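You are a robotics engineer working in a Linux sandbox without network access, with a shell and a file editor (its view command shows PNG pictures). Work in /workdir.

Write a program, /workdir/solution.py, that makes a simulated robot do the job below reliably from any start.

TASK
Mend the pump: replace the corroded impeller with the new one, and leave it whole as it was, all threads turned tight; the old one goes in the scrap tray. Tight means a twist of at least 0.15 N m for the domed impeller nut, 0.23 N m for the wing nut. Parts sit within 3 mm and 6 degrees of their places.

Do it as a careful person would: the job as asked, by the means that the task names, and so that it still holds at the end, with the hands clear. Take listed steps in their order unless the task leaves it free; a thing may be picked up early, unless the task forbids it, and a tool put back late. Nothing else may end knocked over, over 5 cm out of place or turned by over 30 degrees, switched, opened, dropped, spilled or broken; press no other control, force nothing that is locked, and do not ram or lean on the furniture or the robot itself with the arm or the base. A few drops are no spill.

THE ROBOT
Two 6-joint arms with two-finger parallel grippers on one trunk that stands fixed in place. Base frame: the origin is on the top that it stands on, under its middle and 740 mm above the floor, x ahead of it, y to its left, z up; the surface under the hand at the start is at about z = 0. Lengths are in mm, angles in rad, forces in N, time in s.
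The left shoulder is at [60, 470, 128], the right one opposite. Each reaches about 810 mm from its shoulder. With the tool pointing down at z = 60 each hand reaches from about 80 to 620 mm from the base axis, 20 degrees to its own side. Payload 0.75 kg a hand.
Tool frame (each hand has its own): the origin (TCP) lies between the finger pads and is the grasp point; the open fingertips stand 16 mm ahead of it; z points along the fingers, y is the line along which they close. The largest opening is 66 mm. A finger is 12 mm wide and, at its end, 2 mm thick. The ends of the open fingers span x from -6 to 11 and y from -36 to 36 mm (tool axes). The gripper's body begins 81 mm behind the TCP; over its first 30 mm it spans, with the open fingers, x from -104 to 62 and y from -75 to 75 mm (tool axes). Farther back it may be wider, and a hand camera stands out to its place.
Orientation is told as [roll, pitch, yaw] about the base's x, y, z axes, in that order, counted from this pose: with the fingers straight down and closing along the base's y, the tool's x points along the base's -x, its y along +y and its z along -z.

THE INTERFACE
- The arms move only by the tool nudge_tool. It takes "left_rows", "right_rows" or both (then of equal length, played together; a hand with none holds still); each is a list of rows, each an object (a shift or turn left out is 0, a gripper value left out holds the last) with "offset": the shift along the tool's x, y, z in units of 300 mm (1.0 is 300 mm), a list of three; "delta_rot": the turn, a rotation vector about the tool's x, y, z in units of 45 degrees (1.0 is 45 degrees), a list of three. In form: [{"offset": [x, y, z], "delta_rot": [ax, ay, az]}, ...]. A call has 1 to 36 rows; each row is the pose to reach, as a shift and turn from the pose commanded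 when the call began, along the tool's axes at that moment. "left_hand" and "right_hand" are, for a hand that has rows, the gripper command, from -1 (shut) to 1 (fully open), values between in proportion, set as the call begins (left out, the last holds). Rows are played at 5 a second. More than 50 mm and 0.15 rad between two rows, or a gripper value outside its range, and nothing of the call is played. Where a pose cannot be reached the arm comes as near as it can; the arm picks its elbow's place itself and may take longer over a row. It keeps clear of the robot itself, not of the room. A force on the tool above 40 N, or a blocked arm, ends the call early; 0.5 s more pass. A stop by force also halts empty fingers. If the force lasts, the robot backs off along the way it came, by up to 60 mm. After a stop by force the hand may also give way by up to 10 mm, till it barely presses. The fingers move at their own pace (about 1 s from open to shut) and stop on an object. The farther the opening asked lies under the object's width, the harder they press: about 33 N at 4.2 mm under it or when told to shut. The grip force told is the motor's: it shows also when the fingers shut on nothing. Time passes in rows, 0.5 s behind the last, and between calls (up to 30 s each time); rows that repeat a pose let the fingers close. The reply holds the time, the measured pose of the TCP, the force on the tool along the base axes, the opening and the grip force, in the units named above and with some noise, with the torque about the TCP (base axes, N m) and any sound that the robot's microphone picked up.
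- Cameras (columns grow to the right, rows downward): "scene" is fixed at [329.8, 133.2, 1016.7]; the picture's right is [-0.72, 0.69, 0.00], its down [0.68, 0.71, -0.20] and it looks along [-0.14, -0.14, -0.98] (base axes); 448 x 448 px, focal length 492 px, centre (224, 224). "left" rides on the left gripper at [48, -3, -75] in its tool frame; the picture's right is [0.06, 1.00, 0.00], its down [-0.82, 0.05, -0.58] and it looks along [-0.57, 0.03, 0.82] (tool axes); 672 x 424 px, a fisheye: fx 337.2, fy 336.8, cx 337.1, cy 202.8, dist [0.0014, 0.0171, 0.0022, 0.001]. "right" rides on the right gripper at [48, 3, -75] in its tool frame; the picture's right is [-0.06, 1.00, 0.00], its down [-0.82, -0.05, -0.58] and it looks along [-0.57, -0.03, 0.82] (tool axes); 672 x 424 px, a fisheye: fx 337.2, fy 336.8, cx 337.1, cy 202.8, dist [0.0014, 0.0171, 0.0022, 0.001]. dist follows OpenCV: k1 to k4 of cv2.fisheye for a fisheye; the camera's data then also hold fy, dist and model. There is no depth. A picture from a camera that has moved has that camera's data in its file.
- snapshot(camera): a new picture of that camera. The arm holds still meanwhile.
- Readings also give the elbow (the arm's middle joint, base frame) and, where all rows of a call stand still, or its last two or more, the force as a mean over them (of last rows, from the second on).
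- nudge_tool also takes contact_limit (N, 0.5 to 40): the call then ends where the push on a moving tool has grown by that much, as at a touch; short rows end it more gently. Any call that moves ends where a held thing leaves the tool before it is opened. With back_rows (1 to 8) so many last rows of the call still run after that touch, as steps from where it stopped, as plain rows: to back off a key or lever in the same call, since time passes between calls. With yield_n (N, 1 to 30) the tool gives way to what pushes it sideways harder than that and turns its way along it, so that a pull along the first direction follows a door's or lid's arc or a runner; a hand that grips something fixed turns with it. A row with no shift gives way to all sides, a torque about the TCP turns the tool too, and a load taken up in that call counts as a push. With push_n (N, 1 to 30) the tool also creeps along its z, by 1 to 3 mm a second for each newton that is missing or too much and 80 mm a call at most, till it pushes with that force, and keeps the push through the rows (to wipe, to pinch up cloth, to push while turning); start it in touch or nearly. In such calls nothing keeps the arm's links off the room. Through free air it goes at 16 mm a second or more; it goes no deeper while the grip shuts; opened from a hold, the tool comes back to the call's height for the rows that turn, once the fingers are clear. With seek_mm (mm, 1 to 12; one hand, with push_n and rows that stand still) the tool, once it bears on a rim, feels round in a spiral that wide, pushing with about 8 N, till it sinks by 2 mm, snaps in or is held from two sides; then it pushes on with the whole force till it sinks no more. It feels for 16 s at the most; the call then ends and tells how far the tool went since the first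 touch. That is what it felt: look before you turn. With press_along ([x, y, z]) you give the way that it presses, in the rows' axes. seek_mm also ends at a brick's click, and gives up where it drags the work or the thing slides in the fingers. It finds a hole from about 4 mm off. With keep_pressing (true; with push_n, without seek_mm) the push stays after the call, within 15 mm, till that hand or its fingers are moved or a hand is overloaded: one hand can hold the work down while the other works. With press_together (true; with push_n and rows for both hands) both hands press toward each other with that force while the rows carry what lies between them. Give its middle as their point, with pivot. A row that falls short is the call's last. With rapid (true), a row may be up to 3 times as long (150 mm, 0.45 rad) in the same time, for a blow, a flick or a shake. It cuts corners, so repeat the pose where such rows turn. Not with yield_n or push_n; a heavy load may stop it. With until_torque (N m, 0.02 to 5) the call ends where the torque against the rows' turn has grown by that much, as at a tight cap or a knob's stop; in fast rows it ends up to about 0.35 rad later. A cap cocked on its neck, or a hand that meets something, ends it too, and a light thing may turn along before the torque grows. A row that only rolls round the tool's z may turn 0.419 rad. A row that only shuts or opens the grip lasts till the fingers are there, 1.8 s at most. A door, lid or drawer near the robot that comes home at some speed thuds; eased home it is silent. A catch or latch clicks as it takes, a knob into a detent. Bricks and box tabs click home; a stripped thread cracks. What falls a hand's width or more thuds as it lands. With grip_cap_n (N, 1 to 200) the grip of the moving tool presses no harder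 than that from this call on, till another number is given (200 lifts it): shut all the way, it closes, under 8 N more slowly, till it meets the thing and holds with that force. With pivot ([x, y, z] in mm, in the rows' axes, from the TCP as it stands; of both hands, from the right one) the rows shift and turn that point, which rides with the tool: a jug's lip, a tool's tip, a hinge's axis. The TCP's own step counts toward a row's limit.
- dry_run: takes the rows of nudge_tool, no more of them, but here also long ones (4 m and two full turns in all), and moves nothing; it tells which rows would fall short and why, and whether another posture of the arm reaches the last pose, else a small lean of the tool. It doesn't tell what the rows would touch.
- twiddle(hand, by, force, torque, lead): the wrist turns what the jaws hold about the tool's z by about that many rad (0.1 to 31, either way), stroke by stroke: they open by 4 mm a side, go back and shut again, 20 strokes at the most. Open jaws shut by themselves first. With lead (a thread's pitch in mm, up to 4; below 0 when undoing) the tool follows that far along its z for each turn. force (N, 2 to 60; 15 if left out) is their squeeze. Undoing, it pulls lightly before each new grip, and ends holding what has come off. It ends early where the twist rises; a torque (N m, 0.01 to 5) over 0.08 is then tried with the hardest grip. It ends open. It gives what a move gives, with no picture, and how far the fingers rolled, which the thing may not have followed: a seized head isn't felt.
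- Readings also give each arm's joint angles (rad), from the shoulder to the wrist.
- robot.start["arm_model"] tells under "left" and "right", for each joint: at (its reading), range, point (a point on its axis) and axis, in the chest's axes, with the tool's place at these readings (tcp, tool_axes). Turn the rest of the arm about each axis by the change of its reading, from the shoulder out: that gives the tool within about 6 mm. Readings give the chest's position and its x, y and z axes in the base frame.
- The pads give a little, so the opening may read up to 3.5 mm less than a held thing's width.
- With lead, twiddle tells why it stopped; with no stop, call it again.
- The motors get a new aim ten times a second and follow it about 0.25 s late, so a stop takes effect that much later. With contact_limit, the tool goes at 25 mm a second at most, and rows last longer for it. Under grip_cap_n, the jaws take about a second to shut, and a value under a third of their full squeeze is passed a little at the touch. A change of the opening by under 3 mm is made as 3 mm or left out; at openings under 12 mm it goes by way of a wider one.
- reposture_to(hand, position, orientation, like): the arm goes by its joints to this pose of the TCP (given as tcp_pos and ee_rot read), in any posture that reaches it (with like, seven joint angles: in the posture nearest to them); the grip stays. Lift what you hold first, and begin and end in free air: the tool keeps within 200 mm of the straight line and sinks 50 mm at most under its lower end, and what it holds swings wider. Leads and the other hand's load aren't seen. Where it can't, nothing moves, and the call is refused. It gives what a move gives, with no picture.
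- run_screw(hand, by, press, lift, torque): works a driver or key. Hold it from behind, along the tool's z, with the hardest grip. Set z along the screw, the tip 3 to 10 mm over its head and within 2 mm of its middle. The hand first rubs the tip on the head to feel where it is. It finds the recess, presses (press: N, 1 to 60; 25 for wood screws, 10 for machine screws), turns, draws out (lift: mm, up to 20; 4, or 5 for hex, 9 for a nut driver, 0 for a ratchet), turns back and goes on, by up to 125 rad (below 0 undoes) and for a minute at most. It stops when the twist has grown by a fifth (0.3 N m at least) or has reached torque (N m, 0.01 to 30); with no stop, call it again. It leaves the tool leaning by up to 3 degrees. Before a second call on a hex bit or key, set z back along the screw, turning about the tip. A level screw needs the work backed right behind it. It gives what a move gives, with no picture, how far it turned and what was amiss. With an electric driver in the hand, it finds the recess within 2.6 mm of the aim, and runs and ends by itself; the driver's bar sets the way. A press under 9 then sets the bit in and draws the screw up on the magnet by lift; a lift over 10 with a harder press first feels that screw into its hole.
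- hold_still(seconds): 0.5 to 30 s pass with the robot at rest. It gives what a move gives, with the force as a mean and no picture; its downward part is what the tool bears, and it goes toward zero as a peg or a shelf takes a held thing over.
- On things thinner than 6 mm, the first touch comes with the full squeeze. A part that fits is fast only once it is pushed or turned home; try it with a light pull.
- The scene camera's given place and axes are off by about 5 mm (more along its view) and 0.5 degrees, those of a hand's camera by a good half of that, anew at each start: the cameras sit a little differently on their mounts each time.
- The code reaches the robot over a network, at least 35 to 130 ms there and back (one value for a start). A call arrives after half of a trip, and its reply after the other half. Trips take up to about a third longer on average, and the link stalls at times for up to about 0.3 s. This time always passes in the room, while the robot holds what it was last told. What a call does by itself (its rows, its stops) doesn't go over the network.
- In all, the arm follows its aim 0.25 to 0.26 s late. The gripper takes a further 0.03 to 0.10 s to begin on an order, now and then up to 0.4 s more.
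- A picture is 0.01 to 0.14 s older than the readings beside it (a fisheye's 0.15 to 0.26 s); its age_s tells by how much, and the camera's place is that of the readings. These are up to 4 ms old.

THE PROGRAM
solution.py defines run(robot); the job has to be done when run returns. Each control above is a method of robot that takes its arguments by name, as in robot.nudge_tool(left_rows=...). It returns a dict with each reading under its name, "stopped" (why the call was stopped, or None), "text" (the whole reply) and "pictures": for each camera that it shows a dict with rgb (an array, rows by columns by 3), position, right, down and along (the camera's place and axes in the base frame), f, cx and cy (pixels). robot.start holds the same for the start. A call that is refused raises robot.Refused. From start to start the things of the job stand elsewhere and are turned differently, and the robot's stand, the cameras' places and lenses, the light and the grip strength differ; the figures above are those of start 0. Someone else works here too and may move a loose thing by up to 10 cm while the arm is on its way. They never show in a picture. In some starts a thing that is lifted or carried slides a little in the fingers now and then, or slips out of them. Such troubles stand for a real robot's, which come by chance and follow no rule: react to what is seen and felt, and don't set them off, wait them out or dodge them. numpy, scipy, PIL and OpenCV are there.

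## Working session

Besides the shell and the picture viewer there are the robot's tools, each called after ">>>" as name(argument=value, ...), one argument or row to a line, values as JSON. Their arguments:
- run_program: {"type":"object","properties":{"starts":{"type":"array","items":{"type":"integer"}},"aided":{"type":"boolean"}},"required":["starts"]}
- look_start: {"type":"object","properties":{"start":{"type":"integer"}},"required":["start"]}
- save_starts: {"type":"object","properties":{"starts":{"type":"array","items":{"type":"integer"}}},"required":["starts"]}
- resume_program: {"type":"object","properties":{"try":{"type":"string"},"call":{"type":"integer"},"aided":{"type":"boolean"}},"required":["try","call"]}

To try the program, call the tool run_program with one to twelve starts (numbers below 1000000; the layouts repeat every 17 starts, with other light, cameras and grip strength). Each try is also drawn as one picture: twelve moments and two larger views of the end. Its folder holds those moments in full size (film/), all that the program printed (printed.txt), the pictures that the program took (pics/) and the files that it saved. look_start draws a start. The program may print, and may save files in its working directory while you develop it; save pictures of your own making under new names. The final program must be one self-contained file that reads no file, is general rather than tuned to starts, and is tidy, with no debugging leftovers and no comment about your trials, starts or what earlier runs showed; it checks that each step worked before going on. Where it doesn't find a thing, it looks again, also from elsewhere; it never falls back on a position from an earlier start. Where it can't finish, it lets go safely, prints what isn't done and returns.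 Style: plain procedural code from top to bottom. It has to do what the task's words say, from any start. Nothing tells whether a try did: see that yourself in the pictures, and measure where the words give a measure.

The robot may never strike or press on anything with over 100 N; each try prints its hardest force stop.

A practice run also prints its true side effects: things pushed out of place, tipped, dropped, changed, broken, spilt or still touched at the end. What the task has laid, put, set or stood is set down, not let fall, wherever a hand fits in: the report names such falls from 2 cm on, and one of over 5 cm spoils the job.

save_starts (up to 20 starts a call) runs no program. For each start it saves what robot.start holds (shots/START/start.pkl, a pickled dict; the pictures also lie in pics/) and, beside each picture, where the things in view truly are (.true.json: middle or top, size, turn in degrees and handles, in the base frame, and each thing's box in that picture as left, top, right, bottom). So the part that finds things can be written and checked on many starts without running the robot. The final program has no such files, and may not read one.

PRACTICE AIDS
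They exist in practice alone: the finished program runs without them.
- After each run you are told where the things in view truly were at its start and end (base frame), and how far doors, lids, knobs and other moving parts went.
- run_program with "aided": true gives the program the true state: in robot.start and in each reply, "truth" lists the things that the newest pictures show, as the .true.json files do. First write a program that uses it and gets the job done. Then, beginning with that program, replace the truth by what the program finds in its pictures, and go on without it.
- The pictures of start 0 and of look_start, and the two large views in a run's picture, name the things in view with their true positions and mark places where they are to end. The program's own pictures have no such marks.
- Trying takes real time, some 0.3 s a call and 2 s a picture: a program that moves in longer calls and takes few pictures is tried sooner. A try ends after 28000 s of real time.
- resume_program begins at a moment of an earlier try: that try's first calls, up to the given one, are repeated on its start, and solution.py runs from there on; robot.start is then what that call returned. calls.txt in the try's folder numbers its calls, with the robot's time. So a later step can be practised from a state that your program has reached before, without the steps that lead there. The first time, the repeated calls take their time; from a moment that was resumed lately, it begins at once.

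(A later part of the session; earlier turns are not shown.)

```bash
cd /workdir; cat dev/core.py
```

```text
"""Mend the pump: swap the corroded impeller for the new one and close the pump again."""
from types import SimpleNamespace

import cv2
import numpy as np
from numpy.linalg import inv, norm
from scipy.spatial import ConvexHull
from scipy.spatial.transform import Rotation

PI = np.pi
HANDS = ('left', 'right')
DOWN = np.diag([-1.0, 1.0, -1.0])
O = (0, 0)
JOINTS = [0, 1, 3, 4, 5, 6]
FRICTION = np.array([4.2, 8.0, 8.0, 3.0, 2.5, 4.0]) * 1e-3
S = SimpleNamespace()


class Failed(Exception):
    """A step that could not be done."""


# ---------------------------------------------------------------- poses

def rot(v):
    return cv2.Rodrigues(np.array(v, float))[0]


def rotvec(R):
    return Rotation.from_matrix(R).as_rotvec()


def frame(p=(0, 0, 0), R=np.eye(3)):
    T = np.eye(4)
    T[:3, :3], T[:3, 3] = R, p
    return T


def upright(p, yaw=0.0):
    return frame(p, rot([0, 0, yaw]))


def downward(p, yaw=0.0):
    return frame(p, rot([0, 0, yaw]) @ DOWN)


def apply(T, P):
    return np.asarray(P, float) @ T[:3, :3].T + T[:3, 3]


def squared(M):
    u, _, v = np.linalg.svd(M)
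    return u @ v


def twist(x, c=np.zeros(3)):
    """Shift x[:3] and turn x[3:] about the point c."""
    R = rot(x[3:])
    return frame(c - R @ c + x[:3], R)


def untwist(T, c=np.zeros(3)):
    return np.r_[apply(T, c) - c, rotvec(T[:3, :3])]


def gap(T, goal):
    """The shift and turn from T to the goal, in the base's axes."""
    return np.r_[goal[:3, 3] - T[:3, 3], rotvec(goal[:3, :3] @ T[:3, :3].T)]


def wrap(a, period=2 * PI):
    return (a + period / 2) % period - period / 2


def heading(T):
    """Yaw of a frame, upright or downward, taken from its y axis."""
    return np.arctan2(-T[0, 1], T[1, 1])


def lean(T):
    return np.arccos(np.clip(T[2, 2], -1, 1))


def raised(T, dz):
    return frame([0, 0, dz]) @ T


TIP = frame([0, 0, 15])


# ---------------------------------------------------------------- shapes
# An outline is an array of points with their tangents; a solid is a set of bounding planes.

def arc(c, r, z, n, a0=0.0, a1=2 * PI):
    a = a0 + (a1 - a0) * (np.arange(n) + 0.5) / n
    return np.c_[c[0] + r * np.cos(a), c[1] + r * np.sin(a), np.full(n, z), -np.sin(a), np.cos(a), np.zeros(n)]


def line(a, b, n):
    a, b = np.array(a, float), np.array(b, float)
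    return np.c_[a + np.outer((np.arange(n) + 0.5) / n, b - a), np.tile((b - a) / norm(b - a), (n, 1))]


def chain(points, n):
    return np.vstack([line(a, b, n) for a, b in zip(points, points[1:])])


def loop(xy, z, n):
    return np.vstack([line([*xy[i - 1], z], [*xy[i], z], n) for i in range(len(xy))])


def corners(x0, x1, y0, y1):
    return np.array([[x0, y0], [x1, y0], [x1, y1], [x0, y1]], float)


def lozenge(z, big=43.2, small=11.2):
    b = np.arccos((big - small) / STUD)
    c, s = np.cos(b), np.sin(b)
    half = np.vstack([arc((STUD, 0), small, z, 10, -b, b), line([STUD + small * c, small * s, z], [big * c, big * s, z], 20),
                      arc((0, 0), big, z, 22, b, PI - b), line([-big * c, big * s, z], [-STUD - small * c, small * s, z], 20)])
    return np.vstack([half, half * [-1, -1, 1, -1, -1, 1]])


def solid(P, grow=-0.5):
    planes = np.unique(np.round(ConvexHull(np.array(P, float)).equations, 4), axis=0)
    planes[:, 3] -= grow
    return planes


def prism(xy, z0, z1, grow=-0.5):
    return solid([[p[0], p[1], z] for p in xy for z in (z0, z1)], grow)


def drum(c, r, z0, z1, grow=-0.5):
    return prism(arc(c, r, 0, 20), z0, z1, grow)


def moved_edges(T, M):
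    return np.c_[apply(T, M[:, :3]), M[:, 3:] @ T[:3, :3].T]


def repeated(M, n):
    """An outline n times round the z axis."""
    return np.vstack([moved_edges(upright([0, 0, 0], 2 * PI * k / n), M) for k in range(n)])


def moved_solids(T, solids):
    back = inv(T)
    return [planes @ back for planes in solids]


def hidden(P, eye, solids):
    """Which of the points P a solid hides from the eye."""
    out = np.zeros(len(P), bool)
    for planes in solids:
        a, b = P @ planes[:, :3].T + planes[:, 3], eye @ planes[:, :3].T + planes[:, 3]
        t = a / np.where(a == b, 1e-9, a - b)
        enter = np.where((a > 0) & (b <= 0), t, 0).max(1)
        leave = np.where((a <= 0) & (b > 0), t, 1).min(1)
        out |= (enter < leave) & ~((a > 0) & (b > 0)).any(1)
    return out


def shape(edges, solids=(), posts=(), middle=(0, 0, 0)):
    """A thing's edges, what of it blocks the view, and its round posts (x, y, radius, foot, top)."""
    return SimpleNamespace(edges=np.vstack(edges), solids=list(solids), posts=list(posts), middle=np.array(middle, float))


def joined(*placed):
    """Several shapes, each with its pose, as one."""
    return shape([moved_edges(T, s.edges) for s, T in placed],
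                 [p for s, T in placed for p in moved_solids(T, s.solids)],
                 [(*apply(T, [x, y, 0])[:2], r, z0 + T[2, 3], z1 + T[2, 3]) for s, T in placed for x, y, r, z0, z1 in s.posts],
                 apply(placed[0][1], placed[0][0].middle))


def finger_edges(width):
    out = []
    for s in (-1, 1):
        y = s * width / 2
        out += [line([8.3, y, 16.3], [-1.25, y, 16.3], 14)[1:-1], line([-1.25, y, 16.3], [-19.67, y + s * 5.12, -35], 30),
                line([8.5, y + s * 2.03, 16.3], [15.77, y + s * 17.99, -20], 24)]
    return shape(out)


def finger_solids(width, grow=1.0):
    front = [(8.5, 0, 16.3), (-1.3, 0, 16.3), (8.5, 2, 16.3), (-1.3, 2, 16.3), (-24, 6, -47), (-24, 29, -47), (21, 29, -47), (21, 6, -47)]
    root = [(x, d, z) for x, z in ((-24, -47), (21, -47), (30, -55), (30, -81), (-24, -81)) for d in (6, 33)]
    return [solid([(x, s * (width / 2 + d), z) for x, d, z in part], grow) for s in (-1, 1) for part in (front, root)]


# ---------------------------------------------------------------- pictures

def project(pic, P):
    """Pixels of points given in the camera's axes."""
    P = np.atleast_2d(P)
    if pic.dist is None:
        return P[:, :2] / np.maximum(P[:, 2:], 1e-3) * pic.f + pic.centre
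    r = np.hypot(P[:, 0], P[:, 1]) + 1e-9
    a = np.arctan2(r, P[:, 2])
    return P[:, :2] * (a * np.polyval(pic.dist, a * a) / r)[:, None] * pic.f + pic.centre


def sight(pic, uv):
    """Unit rays of pixels, in the camera's axes."""
    m = (np.atleast_2d(uv) - pic.centre) / pic.f
    if pic.dist is None:
        return np.c_[m, np.ones(len(m))] / np.sqrt(1 + (m * m).sum(1))[:, None]
    a = r = norm(m, axis=1) + 1e-9
    for _ in range(8):
        a = r / np.polyval(pic.dist, a * a)
    return np.c_[m * (np.sin(a) / r)[:, None], np.cos(a)]


def on_level(pic, uv, z):
    """Where the rays of pixels meet the height z."""
    d = sight(pic, uv) @ pic.pose[:3, :3].T
    return pic.pose[:3, 3] + d * ((z - pic.pose[2, 3]) / np.minimum(d[:, 2], -1e-3))[:, None]


def in_picture(pic, uv, margin=3):
    return ((uv > margin) & (uv < np.array(pic.rgb.shape[1::-1]) - 1 - margin)).all(1)


def picture(raw, hand=None):
    pic = SimpleNamespace(rgb=np.asarray(raw['rgb']), hand=hand, centre=np.array([raw['cx'], raw['cy']]), blocks=[], grain=None)
    pic.f = np.array([raw['f'], raw.get('fy', raw['f'])])
    pic.dist = np.r_[np.array(raw['dist'])[::-1], 1.0] if 'dist' in raw else None
    pic.pose = pic.told = frame(raw['position'], squared(np.array([raw['right'], raw['down'], raw['along']]).T))
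    pic.tones = cv2.GaussianBlur(16 * np.sqrt(pic.rgb.astype(np.float32) + 4), (0, 0), 0.7)
    if hand:
        pic.q, pic.width = S.arms[hand].q, S.now[hand + '_width']
        place_camera(pic)
    return pic


def place_camera(pic):
    """Give a hand's picture its camera pose by the present calibration."""
    pic.pose = camera_pose(pic, S.x)
    pic.mount = mount(pic.hand, S.x)
    pic.tool = pic.pose @ inv(pic.mount)
    pic.blocks = moved_solids(inv(pic.mount), finger_solids(pic.width))


def snapshot(camera):
    raw = S.robot.snapshot(camera=camera)['pictures'][camera]
    return picture(raw, camera if camera in HANDS else None)


def outline(eye, thing):
    """A thing's edges, with the flanks of its round posts as the eye sees them."""
    parts = [thing.edges]
    for x, y, r, z0, z1 in thing.posts:
        d = eye[:2] - [x, y]
        if norm(d) > 1.3 * r:
            for a in np.arctan2(d[1], d[0]) + np.array([-1, 1]) * np.arccos(r / norm(d)):
                p = [x + r * np.cos(a), y + r * np.sin(a)]
                parts.append(line([*p, z0], [*p, z1], 8))
    return np.vstack(parts)


def in_view(pic, T, thing):
    """The outline of a thing at T (in the camera's axes) that this picture can show."""
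    eye = inv(T)[:3, 3]
    M = outline(eye, thing)
    uv, _, stretch = drawn(pic, T, M)
    M = M[in_picture(pic, uv) & (stretch * norm(M[:, :3] - eye, axis=1) > 0.25 * pic.f[0])]
    return M[~hidden(M[:, :3], eye, thing.solids + moved_solids(inv(T), pic.blocks))]


def drawn(pic, T, M):
    """Pixels, normals and pixels per millimetre of an outline."""
    P = apply(T, M[:, :3])
    uv = project(pic, P)
    t = (project(pic, P + 0.1 * M[:, 3:] @ T[:3, :3].T) - uv) * 10
    stretch = norm(t, axis=1) + 1e-9
    return uv, np.c_[-t[:, 1], t[:, 0]] / stretch[:, None], stretch


def nearest_edges(pic, uv, n, sigma):
    """Distance along each normal to the likeliest edge, and a weight for it."""
    reach = int(2.5 * sigma + 2)
    s = np.arange(-reach, reach + 0.1, 0.5)
    cut = 0
    for side in (-1.5, 0, 1.5):
        q = (uv[:, None] + s[None, :, None] * n[:, None] + side * (n[:, ::-1] * [1, -1])[:, None]).astype(np.float32)
        cut = cut + cv2.remap(pic.tones, q[..., 0], q[..., 1], cv2.INTER_LINEAR, borderMode=cv2.BORDER_REPLICATE) / 3
    s, m = s[2:-2], norm(cut[:, 4:] - cut[:, :-4], axis=2) / 2
    mid = m[:, 1:-1]
    merit = np.where((mid >= m[:, :-2]) & (mid > m[:, 2:]) & (mid > 2.5), np.sqrt(mid) * np.exp(-0.5 * (s[1:-1] / sigma) ** 2), 0)
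    i, j = np.arange(len(uv)), merit.argmax(1) + 1
    a, b, c = m[i, j - 1], m[i, j], m[i, j + 1]
    weight = np.where(merit.max(1) > 0, np.minimum(b / 12, 1), 0)
    return np.where(weight > 0, s[j] + 0.25 * (a - c) / np.minimum(a - 2 * b + c, -1e-6), 0), weight


def refine(pic, T, thing, spread, sigmas=(3, 2, 1.5, 1, 1, 1), about=None):
    """Fit the pose T (in the camera's axes) of a thing to the picture's edges; spread is its doubt about the pose `about`."""
    c = thing.middle
    prior = inv(np.diag(np.square(spread)) if np.ndim(spread) == 1 else spread)
    back = inv(T if about is None else about)
    steps = np.diag([1e-2] * 3 + [1e-4] * 3)
    for sigma in sigmas:
        M = in_view(pic, T, thing)
        if len(M) < 12:
            return SimpleNamespace(T=T, score=0.0, count=0, info=np.zeros((6, 6)), edges=M)
        uv, n, _ = drawn(pic, T, M)
        off, weight = nearest_edges(pic, uv, n, sigma)
        J = np.array([((project(pic, apply(T @ twist(e, c), M[:, :3])) - uv) * n).sum(1) / e.sum() for e in steps]).T
        x0, x = untwist(back @ T, c), np.zeros(6)
        for _ in range(5):
            w = 0.5 * weight / (1 + ((off - J @ x) / (0.5 * sigma)) ** 2) / sigma ** 2
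            info = J.T @ (J * w[:, None])
            x = np.linalg.solve(info + prior, J.T @ (w * off) - prior @ x0)
        T = T @ twist(x, c)
    score = np.mean(np.sqrt(weight) * np.exp(-0.5 * ((off - J @ x) / 0.7) ** 2))
    return SimpleNamespace(T=T, score=score, count=len(M), info=info, edges=M)


def best_shifts(pic, T, thing, reach, keep=1):
    """Slide a thing's outline over the picture: the best matches, each as (merit, pose)."""
    if pic.grain is None:
        gx, gy = (cv2.Sobel(pic.tones, cv2.CV_32F, *d) / 8 for d in ((1, 0), (0, 1)))
        a, b, c = (gx * gx).sum(2), (gx * gy).sum(2), (gy * gy).sum(2)
        pic.grain = cv2.GaussianBlur(np.dstack([a - c, 2 * b]) / (a + c + 30)[..., None], (0, 0), 1.2)
    M = in_view(pic, T, thing)
    if len(M) < 12:
        return []
    uv, n, _ = drawn(pic, T, M[::1 + len(M) // 200])
    grain = cv2.copyMakeBorder(pic.grain, reach, reach, reach, reach, cv2.BORDER_CONSTANT)
    size = 2 * reach + 1
    merit = np.zeros((size, size), np.float32)
    for (u, v), (a, b) in zip(np.round(uv).astype(int), n):
        merit += grain[v:v + size, u:u + size] @ np.float32([a * a - b * b, 2 * a * b]) / len(uv)
    out, middle = [], apply(T, thing.middle)
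    for _ in range(keep):
        v, u = np.unravel_index(merit.argmax(), merit.shape)
        ray = sight(pic, project(pic, middle) + [u - reach, v - reach])[0]
        out.append((merit[v, u], frame(ray * norm(middle) - middle) @ T))
        merit[max(v - 4, 0):v + 5, max(u - 4, 0):u + 5] = -1
    return out


def search(pic, guesses, thing, reach, spread, tries=4):
    """The best fit of a thing near any of the guessed poses (in the camera's axes)."""
    found = sorted((m for T in guesses for m in best_shifts(pic, T, thing, reach, 2)), key=lambda m: -m[0])
    fits = [refine(pic, T, thing, spread, (4, 3, 2, 1.5, 1, 1, 1)) for _, T in found[:tries]]
    return max(fits, key=lambda f: f.score, default=SimpleNamespace(T=guesses[0], score=0.0, count=0))


# ---------------------------------------------------------------- the arms
# S.x holds, for each arm, six joint offsets, two sags and six errors of the camera's mount; then the pump's x, y and yaw.

def forward(hand, q):
    """The tool's pose at these joint angles, and its Jacobian."""
    arm = S.arms[hand]
    T, axes = S.chest, []
    for axis, point, turn in zip(arm.axes, arm.points, q - arm.at):
        axes.append((T[:3, :3] @ axis, apply(T, point)))
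        T = T @ twist(np.r_[0, 0, 0, axis * turn], point)
    T = T @ arm.tool
    a, p = np.array(axes).transpose(1, 0, 2)
    return T, np.hstack([np.cross(a, T[:3, 3] - p), a]).T


def read_joints(hand):
    """Joint angles from the pose reading, which is finer than the joints' own."""
    goal = read_pose(hand)
    q = np.array(S.now[hand + '_joint angles'])[JOINTS]
    weights = np.array([1, 1, 1, 100, 100, 100])
    for _ in range(3):
        T, J = forward(hand, q)
        J = J * weights[:, None]
        q = q + np.linalg.solve(J.T @ J + 100 * np.eye(6), J.T @ (gap(T, goal) * weights))
    return q


def read_pose(hand):
    return frame(S.now[hand + '_tcp_pos'], Rotation.from_euler('xyz', S.now[hand + '_ee_rot']).as_matrix() @ DOWN)


def true_pose(hand, q, x):
    """The tool's pose and Jacobian at these readings, with the joints' offsets and sag."""
    own = x[14 * HANDS.index(hand):]
    q = q + own[:6]
    lever = forward(hand, q)[1][2, 1:3] / 400
    return forward(hand, q + np.r_[0, own[6:8] * lever, 0, 0, 0])


def mount(hand, x):
    return twist(x[14 * HANDS.index(hand) + 8:][:6], S.arms[hand].mount[:3, 3]) @ S.arms[hand].mount


def camera_pose(pic, x):
    read = pic.told @ inv(S.arms[pic.hand].mount)
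    return true_pose(pic.hand, pic.q, x)[0] @ inv(forward(pic.hand, pic.q)[0]) @ read @ mount(pic.hand, x)


def tool(hand):
    return true_pose(hand, S.arms[hand].q, S.x)[0]


def pump_pose(x=None):
    x = S.x if x is None else x
    return upright([x[28], x[29], 0], x[30])


def foresee(expect, c):
    """How the pose expect(x) changes with the calibration, as twists about c."""
    T = expect(S.x)
    back = inv(T)
    steps = np.diag(np.where(np.diag(S.P) > 0.1, 1e-2, 1e-4))
    return T, np.array([untwist(back @ expect(S.x + e), c) / e.sum() for e in steps]).T


def learn(expect, fit, c, slack):
    """Take a fitted pose into the calibration (an iterated Kalman step)."""
    noise = inv(fit.info + np.diag([1e-3] * 3 + [1.0] * 3)) + np.diag(np.square(slack))
    before = S.x
    for _ in range(2):
        T, H = foresee(expect, c)
        gain = S.P @ H.T @ inv(H @ S.P @ H.T + noise)
        S.x = before + gain @ (untwist(inv(T) @ fit.T, c) + H @ (S.x - before))
    S.P = S.P - gain @ H @ S.P


def solve_arm(hand, goal, q):
    """The readings at which the tool truly stands at the goal, going on from q; None if out of reach."""
    for _ in range(25):
        T, J = true_pose(hand, q, S.x)
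        miss = gap(T, goal)
        if norm(miss[:3]) < 0.02 and norm(miss[3:]) < 1e-4:
            limits = S.arms[hand].limits
            return q if ((q > limits[:, 0] + 0.04) & (q < limits[:, 1] - 0.04)).all() and q[2] > 0.2 else None
        step = np.linalg.lstsq(J, miss, rcond=None)[0]
        q = q + step * min(1, 0.4 / np.abs(step).max())
    return None


def call(control, **arguments):
    reply = getattr(S.robot, control)(**arguments)
    S.now.update(reply)
    for hand in HANDS:
        S.arms[hand].q = read_joints(hand)
    return reply


def as_row(T):
    return {'offset': (T[:3, 3] / 300).tolist(), 'delta_rot': (rotvec(T[:3, :3]) / (PI / 4)).tolist()}


def nudge(hand, rows, opening=None, **options):
    if opening is not None:
        options[hand + '_hand'] = float(np.clip(opening / 33 - 1, -1, 1))
    return call('nudge_tool', **{hand + '_rows': rows}, **options)


def send(hand, aims, **options):
    """Command these joint angles in turn, with rows put in where a step would be too long."""
    arm = S.arms[hand]
    steps = [arm.aim]
    for aim in aims:
        step = gap(forward(hand, steps[-1])[0], forward(hand, aim)[0])
        steps += list(np.linspace(steps[-1], aim, int(max(norm(step[:3]) / 45, norm(step[3:]) / 0.14)) + 2)[1:])
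    for i in range(1, len(steps), 36):
        back = inv(forward(hand, arm.aim)[0])
        reply = nudge(hand, [as_row(back @ forward(hand, aim)[0]) for aim in steps[i:i + 36]], **options)
        if reply['stopped']:
            lose_aim(hand)
            break
        arm.aim = steps[i:i + 36][-1]
    return reply


def play(hand, path, free=True, **options):
    """Lead the joints through a path, each commanded ahead by its droop and friction, and learn these from where they end."""
    arm = S.arms[hand]
    start, last, aims, side = arm.q, arm.q, [arm.aim], np.zeros(6)
    for point in path:
        going = np.abs(point - last) > 0.0007
        side, last = np.where(going, np.sign(point - last), side), np.where(going, point, last)
        aims.append(np.where(going, point + arm.lead[:, 0] + side * arm.lead[:, 1], aims[-1]))
    reply = send(hand, aims[1:], **options)
    arm.doubt[:, 0, 0] += 3e-4 ** 2 + (0.008 * np.abs(arm.q - start)[:5].max()) ** 2
    for j in np.flatnonzero(side) if free and not reply['stopped'] else []:
        H = np.array([1, side[j]])
        gain = arm.doubt[j] @ H / (H @ arm.doubt[j] @ H + 1.3e-3 ** 2)
        arm.lead[j] += gain * (arm.aim[j] - arm.q[j] - H @ arm.lead[j])
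        arm.doubt[j] -= np.outer(gain, H @ arm.doubt[j])
    arm.lead[:, 1] = np.clip(arm.lead[:, 1], 0.3 * FRICTION, 1.8 * FRICTION)
    return reply


def rest(hand, goal, rows=1, **options):
    """Command a pose near by with no lead for friction, so that whatever holds the hand may guide it."""
    arm = S.arms[hand]
    q = solve_arm(hand, goal, arm.q)
    if q is None:
        raise Failed(f'the {hand} arm cannot reach {goal[:3, 3].round()}')
    return send(hand, [q + arm.lead[:, 0]] * rows, **options)


def lose_aim(hand):
    """After a stop the commanded pose is known only roughly."""
    arm = S.arms[hand]
    arm.aim = arm.q + arm.lead[:, 0]
    arm.doubt[:, 0, 0] += FRICTION ** 2


def route(hand, goal, step, start=None, q=None):
    """Joint angles along the straight way to the goal, rolling whichever way the wrist allows; None if there is none."""
    start = tool(hand) if start is None else start
    q = S.arms[hand].q if q is None else q
    D = start[:3, :3].T @ goal[:3, :3]
    roll = np.arctan2(D[1, 0] - D[0, 1], D[0, 0] + D[1, 1])
    tip = rotvec(D @ rot([0, 0, -roll]))
    shift = goal[:3, 3] - start[:3, 3]
    for roll in (roll, roll - np.copysign(2 * PI, roll)):
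        n = int(max(norm(shift) / step, np.hypot(norm(tip), roll) / 0.11)) + 1
        path = [q]
        for s in np.arange(1, n + 1) / n:
            between = frame(start[:3, 3] + s * shift, start[:3, :3] @ rot(s * tip) @ rot([0, 0, s * roll]))
            path.append(solve_arm(hand, between, path[-1]))
            if path[-1] is None:
                break
        else:
            return path[1:]
    return None


def move(hand, goal, within=None, step=30.0, **options):
    """Go straight to the goal; with `within`, correct until the fingertips are that near."""
    path = route(hand, goal, step)
    if path is None:
        raise Failed(f'the {hand} arm cannot reach {goal[:3, 3].round()}')
    reply = play(hand, path + path[-1:] * (2 if len(path) > 1 else 1), **options)
    for _ in range(4 if within and not reply['stopped'] else 0):
        T, J = true_pose(hand, S.arms[hand].q, S.x)
        miss = gap(T @ TIP, goal @ TIP)
        across = goal[:3, :2].T @ miss[:3]
        if norm(across) > 3 or abs(goal[:3, 2] @ miss[:3]) > 0.6 + within or norm(miss[3:]) > 0.025:
            q = solve_arm(hand, goal, S.arms[hand].q)
        elif norm(across) > within:
            swing = goal[:3, :2].T @ (J[:3] + np.cross(J[3:].T, T[:3, :3] @ TIP[:3, 3]).T)
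            q = S.arms[hand].q + np.r_[0, 0, 0, np.linalg.solve(swing[:, 3:5], across), 0]
        else:
            break
        reply = play(hand, [q, q])
    return reply


def roll(hand, angle, pitch=0.0, step=0.39, wait=0, about=0.0, **options):
    """Roll the tool about a line `about` mm along its x, following a thread of this pitch; a positive angle screws in."""
    arm = S.arms[hand]
    n = int(abs(angle) / step) + 1
    turned = lambda a: twist(np.array([0, 0, a * pitch / (2 * PI), 0, 0, a]), np.array([about, 0, 0]))
    rows = [{'offset': (turned(a)[:3, 3] / 300).tolist(), 'delta_rot': [0, 0, a * 4 / PI]} for a in np.arange(1, n + 1) * angle / n]
    reply = nudge(hand, [{}] * wait + rows, **options)
    if reply['stopped']:
        angle = arm.aim[5] - arm.q[5] - arm.lead[5, 0]
        arm.doubt[:, 0, 0] += (FRICTION / 2) ** 2
    goal = forward(hand, arm.aim)[0] @ turned(angle)
    arm.aim = arm.aim - [0, 0, 0, 0, 0, angle]
    for _ in range(2):
        T, J = forward(hand, arm.aim)
        arm.aim = arm.aim + np.linalg.solve(J, gap(T, goal))
    return reply


def grip(hand, opening, **options):
    return nudge(hand, [{}], opening, **options)[hand + '_width']


def wake(robot):
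    S.robot, S.now, S.arms = robot, dict(robot.start), {}
    S.chest = frame(np.round(S.now['chest position']), squared(np.array(S.now['chest axes']).T))
    for hand in HANDS:
        model = S.now['arm_model'][hand]
        axes, points, at, limits = (np.array(model[k], float)[JOINTS] for k in ('axis', 'point', 'at', 'range'))
        S.arms[hand] = SimpleNamespace(axes=axes / norm(axes, axis=1)[:, None], points=points, at=at, limits=limits,
                                       q=at, aim=at, lead=np.c_[np.zeros(6), FRICTION],
                                       doubt=np.array([np.diag([0.01, 0.3 * f]) ** 2 for f in FRICTION]),
                                       tool=frame(model['tcp'], squared(np.array(model['tool_axes']).T)),
                                       mount=inv(read_pose(hand)) @ picture(S.now['pictures'][hand]).told)
    S.x = np.zeros(31)
    S.P = np.diag(np.square(2 * [0.015, 0.015, 0.02, 0.04, 0.04, 0.05, 0.01, 0.01, 2.5, 2.5, 2.5, 0.005, 0.005, 0.005] + [30, 30, 0.2]))


def calibrate_mount(pic):
    """Find how the camera sits on the hand from the outline of the open fingers."""
    fingers = finger_edges(pic.width)
    pic.blocks = []
    fit = search(pic, [frame([0, 0, dz]) @ inv(pic.mount) for dz in (-4, 0, 4)], fingers, 22, [3, 3, 3, 0.006, 0.006, 0.006])
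    if fit.score > 0.6:
        learn(lambda x: inv(mount(pic.hand, x)), fit, fingers.middle, [0.1, 0.1, 0.1, 0.002, 0.002, 0.002])
    place_camera(pic)
    return fit


# ---------------------------------------------------------------- the parts
# The pump's frame: origin on the bench under the shaft, x along the studs, y toward the outlet.

STUD = 58.0
BOLTS = [(a * 55, b * 50.2) for a in (-1, 1) for b in (-1, 1)]
MOTOR = shape([loop(corners(-66.5, 66.5, -61.7, 61.7), z, 24) for z in (0, 6)] + [lozenge(85)[::2]]
              + [loop(arc(c, 6.8, 0, 6, -PI / 6, 11 * PI / 6)[:, :2], 12.2, 2) for c in BOLTS],
              [prism(corners(-66.5, 66.5, -61.7, 61.7), -5, 6, -0.3), drum(O, 44, 6, 85), prism(lozenge(0)[::4], 85, 96),
               prism(corners(-19, 19, -61, -40), 28, 72)], middle=(0, 0, 125))
CASING = shape([lozenge(28.7), arc(O, 17.6, 56.5, 50), arc(O, 13.9, 56.5, 44), loop(corners(-3.1, 3.1, -43.6, -30), 29.8, 4)],
               [prism(lozenge(0)[::4], 0, 6), prism(lozenge(0)[::4], 25.5, 28.7), drum(O, 42, 0, 28.7), drum(O, 17.6, 28, 56.5),
                prism(corners(-10, 10, 40, 66), 5, 25), drum((STUD, 0), 9, 0, 31), drum((-STUD, 0), 9, 0, 31)],
               [(0, 0, 17.6, 31, 55)], (0, 0, 40))
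WING_HUB = shape([arc(O, 8.4, 10.0, 24)], [drum(O, 8.5, 0, 10), prism(corners(-17, 17, -2, 2), 4, 22)], middle=(0, 0, 10))
STUDS = [(STUD, 0), (-STUD, 0)]
FLANGE = shape([lozenge(96, 41.6, 10.8), arc(O, 41.3, 96, 80), arc(O, 35.45, 97.6, 80)] + [arc(c, 2.9, 138.1, 12) for c in STUDS],
               [drum(c, 4, 96, 137.3, -0.3) for c in STUDS], [(*c, 4, 98, 137) for c in STUDS])
SHAFT = shape([arc(O, 13.6, 107.2, 30), arc(O, 6.1, 125.7, 20), arc(O, 2.9, 137.5, 12)],
              [drum(O, 6.1, 96, 125.7, -0.3), drum(O, 4, 96, 136.7, -0.3)], [(0, 0, 6.1, 108, 124.7), (0, 0, 4, 127.7, 136.5)])
EAR = [(5.6, 10.0), (12.3, 21.9), (16.8, 20.7), (16.7, 12.3), (8.4, 0.9)]
WING_NUT = shape([arc(O, 8.4, 10, 40), arc(O, 8.4, 0, 40), arc(O, 4.2, 10, 24)]
                 + [repeated(chain([(x, y, z) for x, z in EAR], 7), 2) for y in (-1.65, 1.65)]
                 + [repeated(line((x, -1.65, z), (x, 1.65, z), 3), 2) for x, z in EAR[1:4]],
                 [drum(O, 8.4, 0, 10, -0.3)] + [solid([(s * x, y, z) for x, z in EAR for y in (-1.65, 1.65)], -0.3) for s in (-1, 1)],
                 [(0, 0, 8.4, 0, 10)], (0, 0, 10))
DOMED_NUT = shape([arc(O, 10.1, 0, 40), arc(O, 10.1, 12.8, 40), arc(O, 8.6, 16.6, 40)],
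                  [drum(O, 10.1, 0, 12.8, -0.3), drum(O, 8.6, 12, 16.6, -0.3)], [(0, 0, 10.1, 0, 12.8)], (0, 0, 10))
VANE = np.array([(12.0, 0.25, 10.3), (16.55, 4.35, 10.3), (19.45, 11.85, 10.3), (18.05, 19.6, 10.3)])
KEYWAY = chain([(6, 3, 20.3), (8.4, 3, 20.3), (8.4, -3, 20.3), (6, -3, 20.3)], 4)
IMPELLER = shape([arc(O, 27.55, 3, 70), arc(O, 11.2, 20.3, 44), arc(O, 6.7, 20.3, 24, 0.46, 2 * PI - 0.46), KEYWAY]
                 + [repeated(chain(VANE, 4) + s * np.pad(np.cross(chain(VANE, 4)[:, 3:], [0, 0, 1.2]), ((0, 0), (0, 3))), 6) for s in (-1, 1)],
                 [drum(O, 11.2, 0, 20.3, -0.3), drum(O, 27.55, 0, 3, -0.3)], [(0, 0, 11.2, 10, 20)], (0, 0, 15))
```

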